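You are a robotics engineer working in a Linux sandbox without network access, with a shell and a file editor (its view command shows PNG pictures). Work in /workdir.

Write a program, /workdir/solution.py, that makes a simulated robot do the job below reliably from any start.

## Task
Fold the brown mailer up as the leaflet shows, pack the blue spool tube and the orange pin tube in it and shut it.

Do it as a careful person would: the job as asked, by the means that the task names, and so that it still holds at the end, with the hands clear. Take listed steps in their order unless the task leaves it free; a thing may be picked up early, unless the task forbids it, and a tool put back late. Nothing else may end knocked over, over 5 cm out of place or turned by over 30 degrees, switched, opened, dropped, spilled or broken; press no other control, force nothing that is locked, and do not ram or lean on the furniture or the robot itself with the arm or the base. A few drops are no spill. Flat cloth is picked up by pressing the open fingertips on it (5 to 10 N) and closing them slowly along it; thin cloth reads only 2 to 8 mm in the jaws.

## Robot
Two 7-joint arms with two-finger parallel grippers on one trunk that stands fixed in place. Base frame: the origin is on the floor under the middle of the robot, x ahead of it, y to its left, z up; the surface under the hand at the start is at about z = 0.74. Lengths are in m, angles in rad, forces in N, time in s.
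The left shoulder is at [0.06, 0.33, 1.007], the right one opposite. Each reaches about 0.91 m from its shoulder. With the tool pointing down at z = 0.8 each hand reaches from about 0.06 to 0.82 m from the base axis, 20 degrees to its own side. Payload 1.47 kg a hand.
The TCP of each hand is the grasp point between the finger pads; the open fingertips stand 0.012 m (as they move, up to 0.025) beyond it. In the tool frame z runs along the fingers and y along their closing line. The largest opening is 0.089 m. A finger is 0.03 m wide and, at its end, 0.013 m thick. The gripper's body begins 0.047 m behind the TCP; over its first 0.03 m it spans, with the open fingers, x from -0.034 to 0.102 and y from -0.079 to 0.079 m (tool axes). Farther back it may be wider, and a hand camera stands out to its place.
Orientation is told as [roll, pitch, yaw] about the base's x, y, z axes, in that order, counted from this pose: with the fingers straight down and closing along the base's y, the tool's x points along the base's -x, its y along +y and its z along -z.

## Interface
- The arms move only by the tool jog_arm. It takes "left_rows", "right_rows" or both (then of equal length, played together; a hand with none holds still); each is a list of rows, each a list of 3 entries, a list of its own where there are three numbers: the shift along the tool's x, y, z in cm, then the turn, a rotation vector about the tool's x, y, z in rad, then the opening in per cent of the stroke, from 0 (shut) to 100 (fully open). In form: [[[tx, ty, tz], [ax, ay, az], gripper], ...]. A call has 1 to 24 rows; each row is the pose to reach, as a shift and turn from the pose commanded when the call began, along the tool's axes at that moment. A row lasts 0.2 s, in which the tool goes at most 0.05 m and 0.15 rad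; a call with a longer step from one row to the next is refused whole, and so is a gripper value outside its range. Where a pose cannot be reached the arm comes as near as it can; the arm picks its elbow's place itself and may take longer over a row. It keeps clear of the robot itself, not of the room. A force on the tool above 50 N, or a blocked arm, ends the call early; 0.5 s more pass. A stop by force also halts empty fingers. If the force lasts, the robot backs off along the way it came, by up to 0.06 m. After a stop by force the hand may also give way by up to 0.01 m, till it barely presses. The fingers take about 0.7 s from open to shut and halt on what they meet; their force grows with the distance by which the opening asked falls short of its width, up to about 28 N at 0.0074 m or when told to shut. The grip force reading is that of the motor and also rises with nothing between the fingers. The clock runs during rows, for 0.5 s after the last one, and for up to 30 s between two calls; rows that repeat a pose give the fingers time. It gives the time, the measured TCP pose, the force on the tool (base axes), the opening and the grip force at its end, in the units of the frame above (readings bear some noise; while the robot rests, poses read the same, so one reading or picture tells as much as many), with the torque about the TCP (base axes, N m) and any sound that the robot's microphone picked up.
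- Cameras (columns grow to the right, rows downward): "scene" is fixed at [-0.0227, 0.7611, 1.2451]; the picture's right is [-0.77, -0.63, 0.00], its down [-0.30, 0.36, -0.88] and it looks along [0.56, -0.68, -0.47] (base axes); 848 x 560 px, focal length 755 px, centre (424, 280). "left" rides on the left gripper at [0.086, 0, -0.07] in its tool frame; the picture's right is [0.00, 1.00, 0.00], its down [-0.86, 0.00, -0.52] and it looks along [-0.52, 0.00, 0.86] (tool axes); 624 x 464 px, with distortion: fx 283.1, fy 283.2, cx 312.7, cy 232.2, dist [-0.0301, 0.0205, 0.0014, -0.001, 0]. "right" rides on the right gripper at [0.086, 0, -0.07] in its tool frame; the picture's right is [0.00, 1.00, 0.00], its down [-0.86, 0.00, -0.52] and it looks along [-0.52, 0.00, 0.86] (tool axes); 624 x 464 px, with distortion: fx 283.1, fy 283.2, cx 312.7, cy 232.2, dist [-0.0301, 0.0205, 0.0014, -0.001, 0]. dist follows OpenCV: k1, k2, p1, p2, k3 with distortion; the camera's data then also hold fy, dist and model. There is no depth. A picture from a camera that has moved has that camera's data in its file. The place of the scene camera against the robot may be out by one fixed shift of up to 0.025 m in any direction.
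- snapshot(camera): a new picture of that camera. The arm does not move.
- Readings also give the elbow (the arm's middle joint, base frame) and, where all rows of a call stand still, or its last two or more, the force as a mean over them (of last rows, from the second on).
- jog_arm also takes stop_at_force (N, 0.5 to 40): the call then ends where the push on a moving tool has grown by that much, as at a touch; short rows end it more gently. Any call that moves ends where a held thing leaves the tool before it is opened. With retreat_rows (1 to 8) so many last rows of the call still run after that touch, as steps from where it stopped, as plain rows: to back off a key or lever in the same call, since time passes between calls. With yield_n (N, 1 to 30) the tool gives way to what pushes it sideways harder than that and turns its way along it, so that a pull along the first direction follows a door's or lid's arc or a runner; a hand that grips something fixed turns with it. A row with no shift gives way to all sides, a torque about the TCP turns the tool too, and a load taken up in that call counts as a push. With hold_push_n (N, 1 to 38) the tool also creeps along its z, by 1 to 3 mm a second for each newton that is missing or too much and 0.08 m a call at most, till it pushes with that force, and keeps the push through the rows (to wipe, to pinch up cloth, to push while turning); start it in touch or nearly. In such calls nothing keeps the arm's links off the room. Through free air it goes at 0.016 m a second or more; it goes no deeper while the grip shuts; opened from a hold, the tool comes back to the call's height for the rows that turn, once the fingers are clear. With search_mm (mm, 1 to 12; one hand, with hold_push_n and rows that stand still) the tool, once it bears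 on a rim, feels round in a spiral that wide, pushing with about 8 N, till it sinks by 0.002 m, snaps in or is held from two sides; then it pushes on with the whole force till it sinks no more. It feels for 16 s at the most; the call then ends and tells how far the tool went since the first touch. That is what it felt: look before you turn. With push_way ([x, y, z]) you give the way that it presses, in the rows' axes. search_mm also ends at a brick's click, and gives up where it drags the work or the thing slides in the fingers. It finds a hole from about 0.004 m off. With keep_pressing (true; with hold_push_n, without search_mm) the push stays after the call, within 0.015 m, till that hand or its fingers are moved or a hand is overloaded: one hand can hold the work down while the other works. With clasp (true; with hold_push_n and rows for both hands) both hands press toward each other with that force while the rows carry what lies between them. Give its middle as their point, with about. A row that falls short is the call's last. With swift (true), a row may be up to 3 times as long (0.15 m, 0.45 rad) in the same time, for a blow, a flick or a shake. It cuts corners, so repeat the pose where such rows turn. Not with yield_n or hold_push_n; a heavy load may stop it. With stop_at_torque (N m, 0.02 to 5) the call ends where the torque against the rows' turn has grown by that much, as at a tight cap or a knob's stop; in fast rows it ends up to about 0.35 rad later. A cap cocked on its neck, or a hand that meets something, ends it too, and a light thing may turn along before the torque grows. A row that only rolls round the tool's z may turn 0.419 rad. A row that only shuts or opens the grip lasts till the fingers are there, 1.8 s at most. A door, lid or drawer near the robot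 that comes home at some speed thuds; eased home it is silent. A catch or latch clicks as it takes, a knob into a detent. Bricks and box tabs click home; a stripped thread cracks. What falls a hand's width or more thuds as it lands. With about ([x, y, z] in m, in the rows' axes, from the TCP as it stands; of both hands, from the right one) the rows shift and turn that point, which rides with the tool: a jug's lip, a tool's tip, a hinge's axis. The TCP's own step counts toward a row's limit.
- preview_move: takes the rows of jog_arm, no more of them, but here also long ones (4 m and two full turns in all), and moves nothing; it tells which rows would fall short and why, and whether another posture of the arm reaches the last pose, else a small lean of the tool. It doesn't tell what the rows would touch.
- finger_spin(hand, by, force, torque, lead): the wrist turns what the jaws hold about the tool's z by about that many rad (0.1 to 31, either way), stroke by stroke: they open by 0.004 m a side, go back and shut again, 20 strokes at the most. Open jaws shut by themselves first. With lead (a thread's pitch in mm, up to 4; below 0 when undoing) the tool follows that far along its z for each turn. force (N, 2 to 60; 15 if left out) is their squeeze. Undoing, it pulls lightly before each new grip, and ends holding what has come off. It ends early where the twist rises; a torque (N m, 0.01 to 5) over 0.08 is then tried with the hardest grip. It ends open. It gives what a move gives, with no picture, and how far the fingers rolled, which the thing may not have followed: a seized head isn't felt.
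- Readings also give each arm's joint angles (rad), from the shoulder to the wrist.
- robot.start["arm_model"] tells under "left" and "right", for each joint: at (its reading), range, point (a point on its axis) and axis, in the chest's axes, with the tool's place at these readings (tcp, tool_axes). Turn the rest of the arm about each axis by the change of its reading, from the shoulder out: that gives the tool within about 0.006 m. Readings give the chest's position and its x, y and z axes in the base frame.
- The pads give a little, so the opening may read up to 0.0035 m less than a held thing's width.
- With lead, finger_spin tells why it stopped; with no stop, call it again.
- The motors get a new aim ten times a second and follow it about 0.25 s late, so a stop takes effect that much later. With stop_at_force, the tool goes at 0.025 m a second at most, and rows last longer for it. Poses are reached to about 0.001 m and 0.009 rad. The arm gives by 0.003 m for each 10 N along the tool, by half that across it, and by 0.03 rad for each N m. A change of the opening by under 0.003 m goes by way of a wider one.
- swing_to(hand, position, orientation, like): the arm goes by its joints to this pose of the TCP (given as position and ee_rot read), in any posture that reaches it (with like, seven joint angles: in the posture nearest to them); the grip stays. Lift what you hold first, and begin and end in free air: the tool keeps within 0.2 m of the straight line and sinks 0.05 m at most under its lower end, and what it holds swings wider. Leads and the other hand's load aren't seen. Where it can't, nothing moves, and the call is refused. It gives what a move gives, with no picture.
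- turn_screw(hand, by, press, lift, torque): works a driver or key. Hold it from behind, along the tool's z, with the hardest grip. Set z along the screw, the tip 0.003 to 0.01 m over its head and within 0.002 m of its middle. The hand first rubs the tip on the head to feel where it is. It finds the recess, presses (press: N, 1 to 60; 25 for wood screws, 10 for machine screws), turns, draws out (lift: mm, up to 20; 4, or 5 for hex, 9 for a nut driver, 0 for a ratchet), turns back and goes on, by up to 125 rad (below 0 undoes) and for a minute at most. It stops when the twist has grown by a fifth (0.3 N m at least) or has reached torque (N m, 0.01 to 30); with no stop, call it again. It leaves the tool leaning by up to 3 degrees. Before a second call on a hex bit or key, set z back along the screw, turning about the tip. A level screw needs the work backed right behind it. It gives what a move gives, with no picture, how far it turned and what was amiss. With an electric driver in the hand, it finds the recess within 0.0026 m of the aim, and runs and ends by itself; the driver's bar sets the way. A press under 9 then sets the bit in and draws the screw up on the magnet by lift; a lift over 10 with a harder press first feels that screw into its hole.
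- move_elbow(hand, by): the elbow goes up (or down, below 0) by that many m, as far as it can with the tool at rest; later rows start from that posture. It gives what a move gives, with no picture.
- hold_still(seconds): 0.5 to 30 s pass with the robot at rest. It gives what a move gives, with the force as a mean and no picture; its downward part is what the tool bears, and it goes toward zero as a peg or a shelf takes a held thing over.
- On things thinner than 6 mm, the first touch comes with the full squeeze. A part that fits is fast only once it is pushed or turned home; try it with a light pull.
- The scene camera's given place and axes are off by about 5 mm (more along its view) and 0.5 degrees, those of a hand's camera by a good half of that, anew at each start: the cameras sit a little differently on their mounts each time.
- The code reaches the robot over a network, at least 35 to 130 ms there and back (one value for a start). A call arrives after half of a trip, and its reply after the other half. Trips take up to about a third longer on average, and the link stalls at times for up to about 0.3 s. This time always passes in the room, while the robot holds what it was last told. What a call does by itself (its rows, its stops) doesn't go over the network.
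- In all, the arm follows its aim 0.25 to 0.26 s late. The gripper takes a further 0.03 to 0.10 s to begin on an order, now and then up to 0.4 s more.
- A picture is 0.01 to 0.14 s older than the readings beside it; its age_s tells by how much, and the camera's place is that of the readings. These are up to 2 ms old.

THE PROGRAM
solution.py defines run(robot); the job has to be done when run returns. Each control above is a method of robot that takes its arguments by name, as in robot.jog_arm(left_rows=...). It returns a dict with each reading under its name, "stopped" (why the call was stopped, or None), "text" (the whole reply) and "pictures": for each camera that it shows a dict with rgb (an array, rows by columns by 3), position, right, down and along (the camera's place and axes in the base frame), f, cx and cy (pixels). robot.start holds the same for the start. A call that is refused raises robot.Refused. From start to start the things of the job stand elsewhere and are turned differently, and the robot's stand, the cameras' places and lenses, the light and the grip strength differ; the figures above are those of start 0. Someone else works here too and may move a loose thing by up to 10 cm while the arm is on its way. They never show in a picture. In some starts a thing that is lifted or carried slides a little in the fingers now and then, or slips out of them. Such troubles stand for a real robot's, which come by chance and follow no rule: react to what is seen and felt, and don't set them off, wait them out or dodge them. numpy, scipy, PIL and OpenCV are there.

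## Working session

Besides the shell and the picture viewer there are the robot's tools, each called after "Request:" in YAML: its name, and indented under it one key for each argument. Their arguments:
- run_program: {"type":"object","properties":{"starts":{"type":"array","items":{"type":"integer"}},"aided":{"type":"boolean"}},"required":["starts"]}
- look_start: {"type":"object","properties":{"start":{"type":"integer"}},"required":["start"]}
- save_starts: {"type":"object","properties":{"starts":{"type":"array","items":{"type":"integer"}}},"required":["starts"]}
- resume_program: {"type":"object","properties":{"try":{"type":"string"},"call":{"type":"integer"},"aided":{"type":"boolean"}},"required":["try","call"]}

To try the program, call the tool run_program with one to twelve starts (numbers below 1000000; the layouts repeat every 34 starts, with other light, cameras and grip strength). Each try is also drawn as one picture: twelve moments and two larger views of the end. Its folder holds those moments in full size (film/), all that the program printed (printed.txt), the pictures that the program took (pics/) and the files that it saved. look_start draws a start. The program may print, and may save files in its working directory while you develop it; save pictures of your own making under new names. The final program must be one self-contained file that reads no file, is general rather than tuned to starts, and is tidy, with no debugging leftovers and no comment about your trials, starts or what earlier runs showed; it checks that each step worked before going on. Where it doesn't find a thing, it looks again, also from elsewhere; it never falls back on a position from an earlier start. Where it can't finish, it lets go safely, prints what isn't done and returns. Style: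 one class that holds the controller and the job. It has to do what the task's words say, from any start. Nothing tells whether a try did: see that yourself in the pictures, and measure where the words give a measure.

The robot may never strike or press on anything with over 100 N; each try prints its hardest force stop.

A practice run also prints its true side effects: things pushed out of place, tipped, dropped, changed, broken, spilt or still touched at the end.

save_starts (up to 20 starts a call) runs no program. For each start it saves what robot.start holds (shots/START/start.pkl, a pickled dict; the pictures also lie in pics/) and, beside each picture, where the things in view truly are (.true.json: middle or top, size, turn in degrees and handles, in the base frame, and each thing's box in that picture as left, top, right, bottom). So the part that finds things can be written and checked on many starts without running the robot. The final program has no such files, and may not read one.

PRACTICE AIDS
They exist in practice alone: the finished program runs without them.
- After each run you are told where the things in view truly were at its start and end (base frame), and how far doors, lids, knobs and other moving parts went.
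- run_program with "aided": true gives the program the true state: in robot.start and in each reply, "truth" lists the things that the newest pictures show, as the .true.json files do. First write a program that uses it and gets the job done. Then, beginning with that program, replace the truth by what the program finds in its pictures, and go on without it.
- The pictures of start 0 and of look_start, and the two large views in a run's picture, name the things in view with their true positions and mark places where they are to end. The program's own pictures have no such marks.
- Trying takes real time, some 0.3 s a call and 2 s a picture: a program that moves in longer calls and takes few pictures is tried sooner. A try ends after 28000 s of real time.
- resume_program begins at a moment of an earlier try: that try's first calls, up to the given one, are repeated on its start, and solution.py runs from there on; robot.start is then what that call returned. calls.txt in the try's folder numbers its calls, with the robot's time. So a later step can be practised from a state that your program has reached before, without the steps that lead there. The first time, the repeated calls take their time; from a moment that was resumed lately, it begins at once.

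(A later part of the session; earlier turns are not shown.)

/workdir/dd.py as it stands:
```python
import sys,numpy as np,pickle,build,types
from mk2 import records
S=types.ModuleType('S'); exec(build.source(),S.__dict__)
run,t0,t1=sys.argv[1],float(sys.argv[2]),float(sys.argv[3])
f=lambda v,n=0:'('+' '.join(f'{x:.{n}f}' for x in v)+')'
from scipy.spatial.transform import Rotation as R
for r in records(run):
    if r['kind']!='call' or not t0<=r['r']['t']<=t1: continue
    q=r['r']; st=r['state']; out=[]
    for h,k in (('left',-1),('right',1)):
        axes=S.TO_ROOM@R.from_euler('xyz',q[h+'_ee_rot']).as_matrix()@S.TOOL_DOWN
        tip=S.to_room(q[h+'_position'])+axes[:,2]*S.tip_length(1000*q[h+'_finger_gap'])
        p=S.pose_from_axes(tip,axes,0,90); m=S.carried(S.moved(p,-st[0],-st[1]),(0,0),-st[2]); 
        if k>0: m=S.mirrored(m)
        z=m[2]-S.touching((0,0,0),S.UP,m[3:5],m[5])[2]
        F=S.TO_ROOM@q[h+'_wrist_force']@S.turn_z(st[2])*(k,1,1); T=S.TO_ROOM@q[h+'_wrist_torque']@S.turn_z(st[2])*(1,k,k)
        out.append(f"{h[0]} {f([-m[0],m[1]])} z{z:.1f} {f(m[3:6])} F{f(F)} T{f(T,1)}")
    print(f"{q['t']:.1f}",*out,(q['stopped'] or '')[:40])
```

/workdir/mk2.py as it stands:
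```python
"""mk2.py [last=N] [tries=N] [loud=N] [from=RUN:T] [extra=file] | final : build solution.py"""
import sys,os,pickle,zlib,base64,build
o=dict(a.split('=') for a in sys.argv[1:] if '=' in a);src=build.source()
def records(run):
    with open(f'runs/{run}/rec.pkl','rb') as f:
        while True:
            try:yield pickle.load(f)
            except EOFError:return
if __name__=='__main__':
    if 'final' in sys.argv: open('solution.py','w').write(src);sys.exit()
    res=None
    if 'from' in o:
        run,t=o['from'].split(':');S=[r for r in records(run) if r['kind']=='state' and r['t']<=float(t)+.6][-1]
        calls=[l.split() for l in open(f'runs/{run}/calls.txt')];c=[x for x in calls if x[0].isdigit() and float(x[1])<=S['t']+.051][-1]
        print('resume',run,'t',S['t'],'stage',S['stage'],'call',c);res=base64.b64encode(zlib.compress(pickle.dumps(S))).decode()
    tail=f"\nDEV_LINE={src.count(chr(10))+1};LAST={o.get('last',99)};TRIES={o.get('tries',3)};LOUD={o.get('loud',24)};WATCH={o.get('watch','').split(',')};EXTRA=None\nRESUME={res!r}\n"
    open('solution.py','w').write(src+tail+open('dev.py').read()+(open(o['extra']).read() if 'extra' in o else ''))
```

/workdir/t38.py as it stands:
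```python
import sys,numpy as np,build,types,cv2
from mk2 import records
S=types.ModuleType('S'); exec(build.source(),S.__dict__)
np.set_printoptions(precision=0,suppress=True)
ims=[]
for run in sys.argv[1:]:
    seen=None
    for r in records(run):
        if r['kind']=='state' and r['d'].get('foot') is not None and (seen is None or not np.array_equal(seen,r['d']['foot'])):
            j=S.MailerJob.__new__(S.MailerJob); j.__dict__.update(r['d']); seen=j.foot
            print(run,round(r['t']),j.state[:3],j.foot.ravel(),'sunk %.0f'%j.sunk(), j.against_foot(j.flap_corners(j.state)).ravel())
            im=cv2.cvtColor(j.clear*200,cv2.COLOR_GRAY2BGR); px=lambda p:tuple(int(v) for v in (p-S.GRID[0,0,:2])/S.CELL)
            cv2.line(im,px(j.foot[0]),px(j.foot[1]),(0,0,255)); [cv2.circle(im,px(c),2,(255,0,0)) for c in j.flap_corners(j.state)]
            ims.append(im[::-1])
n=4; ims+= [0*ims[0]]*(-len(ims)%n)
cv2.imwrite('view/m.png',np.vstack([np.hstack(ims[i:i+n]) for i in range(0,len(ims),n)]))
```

View /workdir/runs/075_start34/film.png

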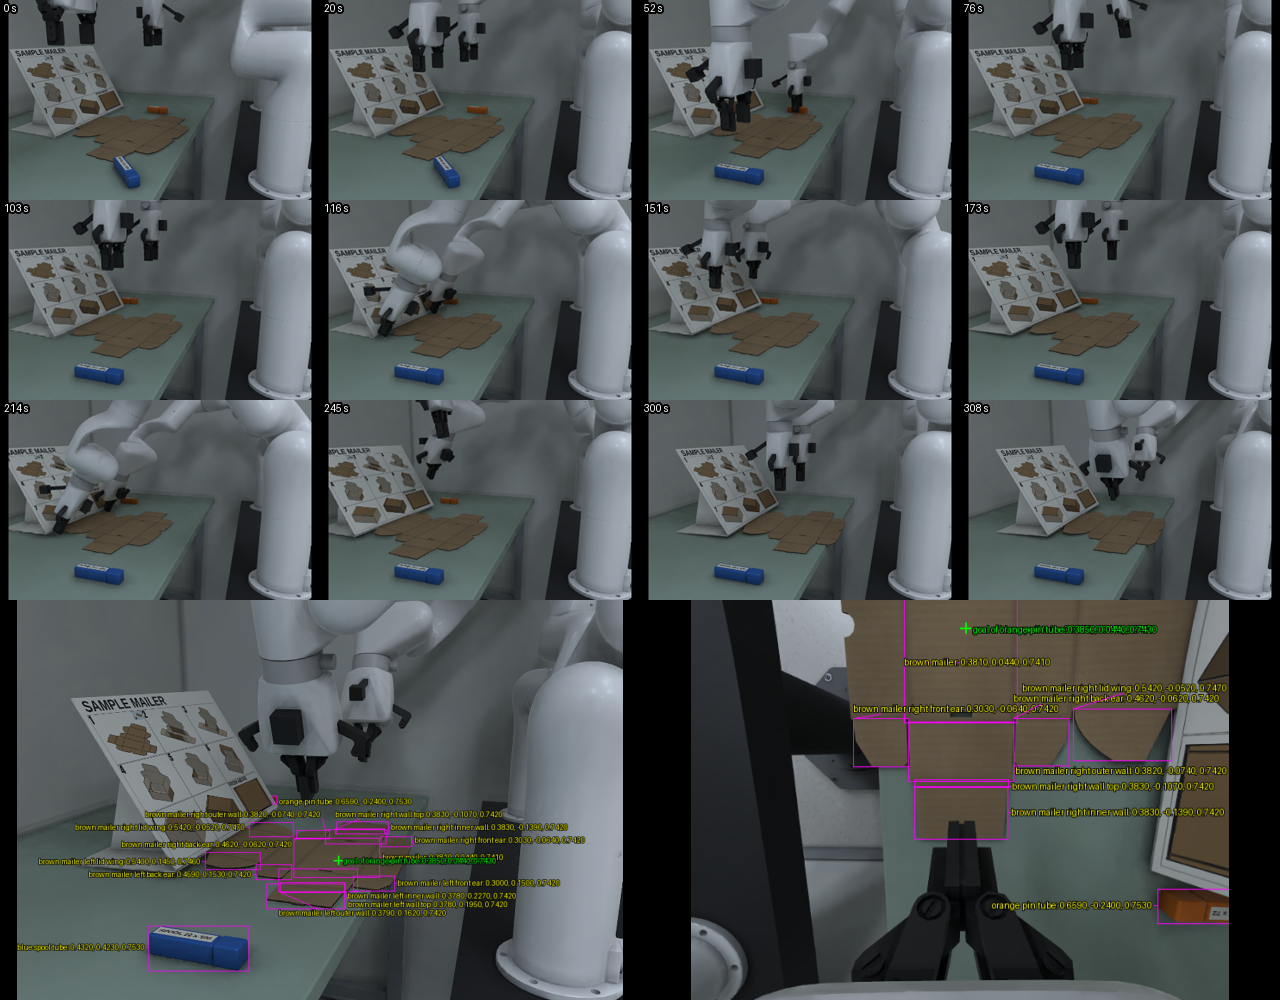

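```bash
cd /workdir; python3 - <<'E'
import cv2,numpy as np
d='runs/075_start34/pics/'
g=lambda n:np.clip((cv2.imread(d+n)/255.)**.7*300,0,255).astype('u1')
a=[g(n+'_left.png')[150:464,150:624] for n in ('112','117')]
b=[cv2.resize(g(n+'_scene.png')[250:407,60:297],None,fx=2,fy=2,interpolation=cv2.INTER_CUBIC) for n in ('081','135')]
cv2.imwrite('view/m.png',np.vstack([np.hstack(a),np.hstack(b)]))
E
python3 dd.py 075_start34 137 144 | cut -c1-128; python3 dd.py 075_start56 118 130 | cut -c1-128 | sed 's/ T([^)]*)//g'
```

```text
137.0 l (111 187) z0.2 (1 -7 106) F(5 3 23) T(1.5 -0.0 -0.4) r (110 186) z0.1 (1 -7 106) F(3 -2 25) T(1.2 -0.3 -0.0) 
138.2 l (111 184) z0.2 (2 -6 112) F(1 8 21) T(1.3 -0.6 0.3) r (110 183) z-0.0 (1 -6 113) F(2 5 23) T(1.1 -0.5 0.3) 
139.8 l (114 181) z0.2 (0 -5 106) F(5 5 24) T(1.4 0.1 -0.4) r (111 180) z0.0 (-0 -5 106) F(1 2 22) T(2.4 -0.3 -0.5) 
141.1 l (115 182) z0.3 (2 -6 114) F(1 1 1) T(-0.1 0.0 -0.0) r (108 176) z3.9 (-0 -4 113) F(-0 -0 1) T(-0.0 -0.1 0.0) stopped in 
143.0 l (111 195) z3.1 (2 -7 105) F(2 -5 14) T(0.2 -0.0 0.0) r (110 195) z3.2 (2 -7 105) F(3 -5 16) T(-0.0 -0.1 0.0) 
118.0 l (146 203) z0.3 (9 -28 109) F(-1 -5 9) r (144 202) z0.3 (9 -28 109) F(-1 -6 8) 
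119.0 l (146 208) z0.4 (9 -28 109) F(1 -6 11) r (144 208) z0.4 (8 -28 109) F(-1 -5 9) 
120.0 l (146 210) z0.4 (9 -28 109) F(2 -6 11) r (144 210) z0.4 (9 -28 109) F(0 -6 11) 
121.1 l (142 213) z0.3 (9 -28 109) F(5 -2 8) r (143 213) z0.3 (9 -28 109) F(2 -5 11) 
122.2 l (138 214) z0.5 (9 -28 109) F(5 -1 8) r (140 215) z0.4 (9 -28 109) F(5 -3 12) 
123.2 l (135 215) z0.4 (10 -29 109) F(6 -1 11) r (136 216) z0.4 (9 -29 110) F(7 -0 11) 
124.2 l (131 215) z0.6 (10 -29 109) F(7 -1 12) r (129 216) z0.3 (9 -28 109) F(5 2 9) 
125.2 l (124 216) z0.4 (10 -29 110) F(5 2 9) r (124 217) z0.6 (9 -29 110) F(3 4 6) 
126.2 l (121 217) z0.4 (10 -29 110) F(7 -1 18) r (122 217) z0.4 (9 -29 110) F(4 3 13) 
127.2 l (118 215) z2.3 (8 -26 109) F(2 -2 12) r (119 215) z0.5 (8 -26 110) F(5 2 16) 
129.1 l (122 219) z3.8 (9 -29 109) F(0 0 5) r (121 216) z0.3 (9 -28 109) F(3 -3 10) 
```

View /workdir/view/m.png

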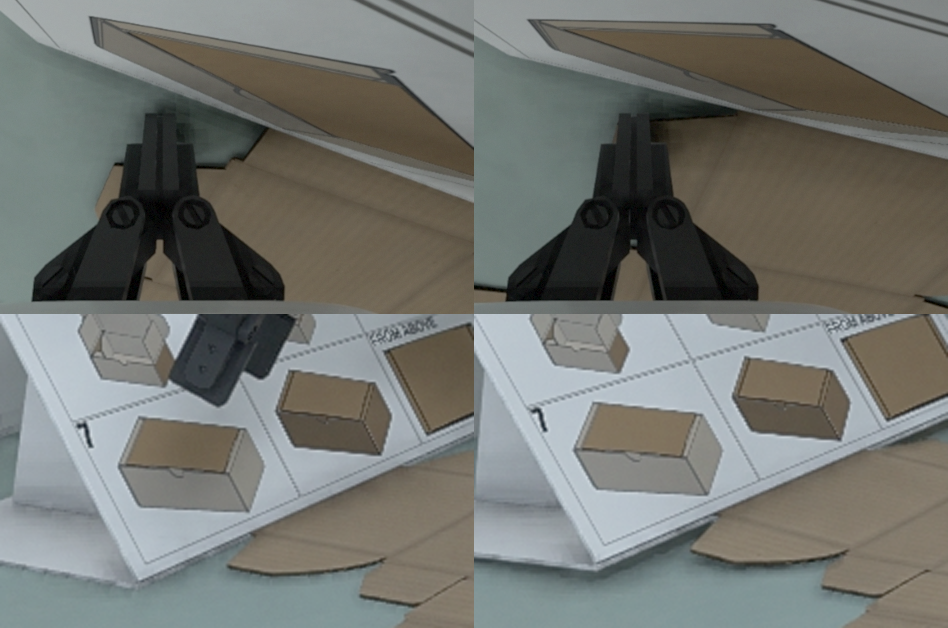

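```bash
cd /workdir
sed -i "s/            print(run,round/            if r['t']<250: continue\n            print(run,round/" t38.py; python3 t38.py 075_start34 075_start68 075_start56 075_start0 | cut -c1-120
```

```text
075_start34 262 [-126.  508.   -6.] [-395.  807.  200.  760.] sunk -17 [238. -17. 362. -21.]
075_start68 287 [-75. 505.  -2.] [ 25. 716. 210. 726.] sunk -100 [-150.   58.  -27.   46.]
075_start56 272 [-104.  525.  -12.] [-255.  773.  155.  687.] sunk 47 [137.  47. 261.  47.]
075_start56 333 [-111.  538.  -13.] [-255.  789.  115.  698.] sunk 49 [136.  49. 260.  49.]
075_start56 409 [-109.  553.  -13.] [-250.  804.  160.  713.] sunk 44 [134.  44. 258.  42.]
075_start56 483 [-104.  575.  -14.] [-220.  848.  200.  780.] sunk 11 [117.  11. 240.   1.]
075_start56 543 [-97. 604. -14.] [-215.  871.  200.  799.] sunk 18 [117.  18. 241.  10.]
075_start0 266 [-97. 486.  -6.] [-245.  715.  175.  672.] sunk 45 [109.  45. 233.  45.]
075_start0 348 [-94. 500.  -6.] [-235.  744.  185.  699.] sunk 30 [104.  30. 228.  30.]
075_start0 424 [-94. 528.  -6.] [-240.  765.  185.  719.] sunk 38 [109.  38. 233.  38.]
075_start0 479 [-85. 547.  -5.] [-230.  784.  195.  743.] sunk 37 [105.  37. 229.  37.]
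075_start0 533 [-91. 570.  -6.] [-235.  805.  190.  763.] sunk 39 [107.  39. 231.  38.]
075_start0 606 [-64. 593.  -2.] [-225.  821.  200.  804.] sunk 36 [108.  36. 232.  36.]
```

View /workdir/view/m.png

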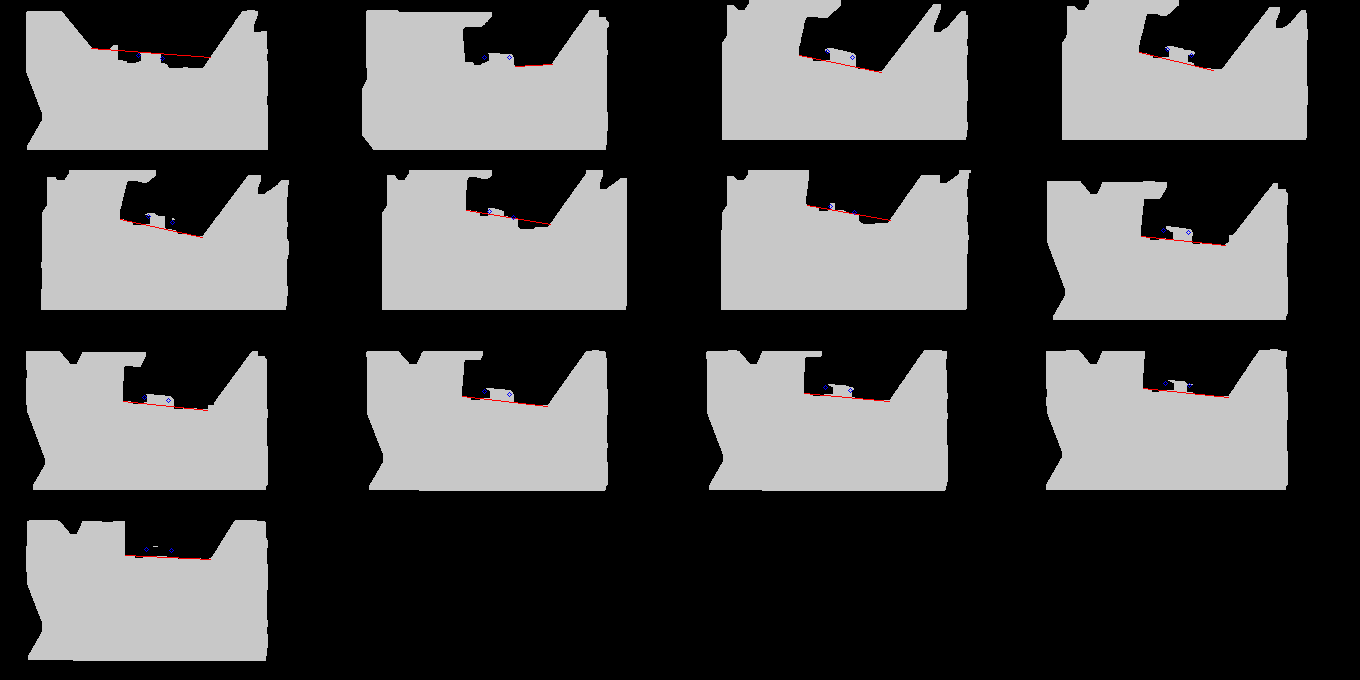

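```bash
cd /workdir; ls; wc -l src/*
```

```text
__pycache__
a.pkl
avg.npy
b.pkl
build.py
calls.py
col.pkl
core0.py
core1.py
dd.py
dev.py
dry.py
dry2.py
e1.py
e10.py
e13.py
e2.py
e3.py
e4.py
e5.py
e6.py
e7.py
e8.py
e9.py
ed.py
f.sed
flatfit.pkl
geo.py
j.py
kin.py
lg.sh
log.txt
mk.py
mk2.py
mont.py
opt.py
pics
pl.sh
pl2.sh
rec.pkl
rect.py
rp.py
runs
shots
sl.sh
solution.py
src
src_044
src_049
src_054
src_058
src_063
src_066
src_067
src_069
src_072
src_074
start0
steps.py
steps_v1.py
t1.py
t10.py
t11.py
t12.py
t13.py
t14.py
t15.py
t16.py
t17.py
t18.py
t19.py
t2.py
t20.py
t21.py
t22.py
t23.py
t24.py
t25.py
t26.py
t27.py
t28.py
t29.py
t3.py
t30.py
t31.py
t32.py
t33.py
t34.py
t35.py
t36.py
t37.py
t38.py
t39.py
t4.py
t5.py
t6.py
t7.py
t8.py
t9.py
tr.py
view
vt.py
x1.py
x2.py
x3.py
x4.py
x5.py
x6.py
x7.py
x8.py
x9.py
  236 src/a_head.py
   85 src/b_model.py
  186 src/c2_ctl.py
  212 src/c_pics.py
  144 src/d_vis.py
  442 src/e_lay.py
  449 src/f_fold.py
 1754 total
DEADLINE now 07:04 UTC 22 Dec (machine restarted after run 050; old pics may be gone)
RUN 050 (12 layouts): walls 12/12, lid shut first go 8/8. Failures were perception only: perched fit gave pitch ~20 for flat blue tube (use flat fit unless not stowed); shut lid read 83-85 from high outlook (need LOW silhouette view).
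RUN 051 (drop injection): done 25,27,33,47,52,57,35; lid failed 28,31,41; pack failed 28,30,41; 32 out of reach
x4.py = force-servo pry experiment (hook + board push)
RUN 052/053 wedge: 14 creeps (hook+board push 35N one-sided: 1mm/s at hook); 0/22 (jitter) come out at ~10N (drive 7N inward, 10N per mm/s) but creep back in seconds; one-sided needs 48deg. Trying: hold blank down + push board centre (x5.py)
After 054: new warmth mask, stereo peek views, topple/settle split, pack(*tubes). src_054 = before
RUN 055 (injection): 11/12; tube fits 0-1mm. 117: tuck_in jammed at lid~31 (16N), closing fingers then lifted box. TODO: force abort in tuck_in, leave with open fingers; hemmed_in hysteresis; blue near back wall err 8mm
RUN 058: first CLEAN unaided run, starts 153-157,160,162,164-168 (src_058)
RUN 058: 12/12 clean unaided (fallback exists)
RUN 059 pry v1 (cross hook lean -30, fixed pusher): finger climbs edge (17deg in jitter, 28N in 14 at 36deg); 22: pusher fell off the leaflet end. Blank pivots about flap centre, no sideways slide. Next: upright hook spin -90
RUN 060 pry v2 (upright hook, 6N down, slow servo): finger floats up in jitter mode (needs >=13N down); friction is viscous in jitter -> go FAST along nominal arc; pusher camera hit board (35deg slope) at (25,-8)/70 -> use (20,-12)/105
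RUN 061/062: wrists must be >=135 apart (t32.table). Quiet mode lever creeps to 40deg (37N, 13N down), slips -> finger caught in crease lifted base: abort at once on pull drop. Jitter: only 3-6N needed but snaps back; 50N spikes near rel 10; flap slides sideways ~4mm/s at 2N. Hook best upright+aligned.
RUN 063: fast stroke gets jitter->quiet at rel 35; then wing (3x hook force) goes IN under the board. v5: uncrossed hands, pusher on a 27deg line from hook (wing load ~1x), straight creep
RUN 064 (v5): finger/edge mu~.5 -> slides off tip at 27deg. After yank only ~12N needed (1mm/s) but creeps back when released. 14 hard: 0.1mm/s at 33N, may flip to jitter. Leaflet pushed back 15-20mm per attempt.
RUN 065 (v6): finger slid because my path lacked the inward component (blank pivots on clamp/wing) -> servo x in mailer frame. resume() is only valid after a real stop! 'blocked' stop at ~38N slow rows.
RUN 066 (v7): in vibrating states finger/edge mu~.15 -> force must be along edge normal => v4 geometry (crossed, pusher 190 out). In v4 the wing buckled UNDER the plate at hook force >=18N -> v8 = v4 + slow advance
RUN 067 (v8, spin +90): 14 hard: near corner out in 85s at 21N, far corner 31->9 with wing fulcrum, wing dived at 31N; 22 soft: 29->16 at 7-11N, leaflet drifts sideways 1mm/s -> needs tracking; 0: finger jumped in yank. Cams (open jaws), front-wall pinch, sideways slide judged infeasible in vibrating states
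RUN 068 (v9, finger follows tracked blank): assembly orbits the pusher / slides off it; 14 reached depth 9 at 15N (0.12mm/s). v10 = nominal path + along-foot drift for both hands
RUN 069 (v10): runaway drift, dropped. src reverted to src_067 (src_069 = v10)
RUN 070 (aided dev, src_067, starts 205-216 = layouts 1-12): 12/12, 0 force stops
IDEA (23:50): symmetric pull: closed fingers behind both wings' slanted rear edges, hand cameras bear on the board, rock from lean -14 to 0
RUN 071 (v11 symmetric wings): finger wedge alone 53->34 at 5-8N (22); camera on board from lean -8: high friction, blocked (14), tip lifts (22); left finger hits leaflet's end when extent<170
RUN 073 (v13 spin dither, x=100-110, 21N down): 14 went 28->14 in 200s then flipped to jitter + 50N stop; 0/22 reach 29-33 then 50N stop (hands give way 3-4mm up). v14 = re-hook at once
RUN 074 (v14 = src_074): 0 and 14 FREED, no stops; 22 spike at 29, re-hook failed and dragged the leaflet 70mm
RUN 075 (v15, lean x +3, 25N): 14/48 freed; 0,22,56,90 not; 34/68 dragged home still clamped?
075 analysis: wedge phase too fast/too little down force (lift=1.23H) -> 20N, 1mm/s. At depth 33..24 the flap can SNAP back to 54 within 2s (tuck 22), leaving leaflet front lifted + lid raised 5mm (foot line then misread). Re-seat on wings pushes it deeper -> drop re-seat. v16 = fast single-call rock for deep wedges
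```

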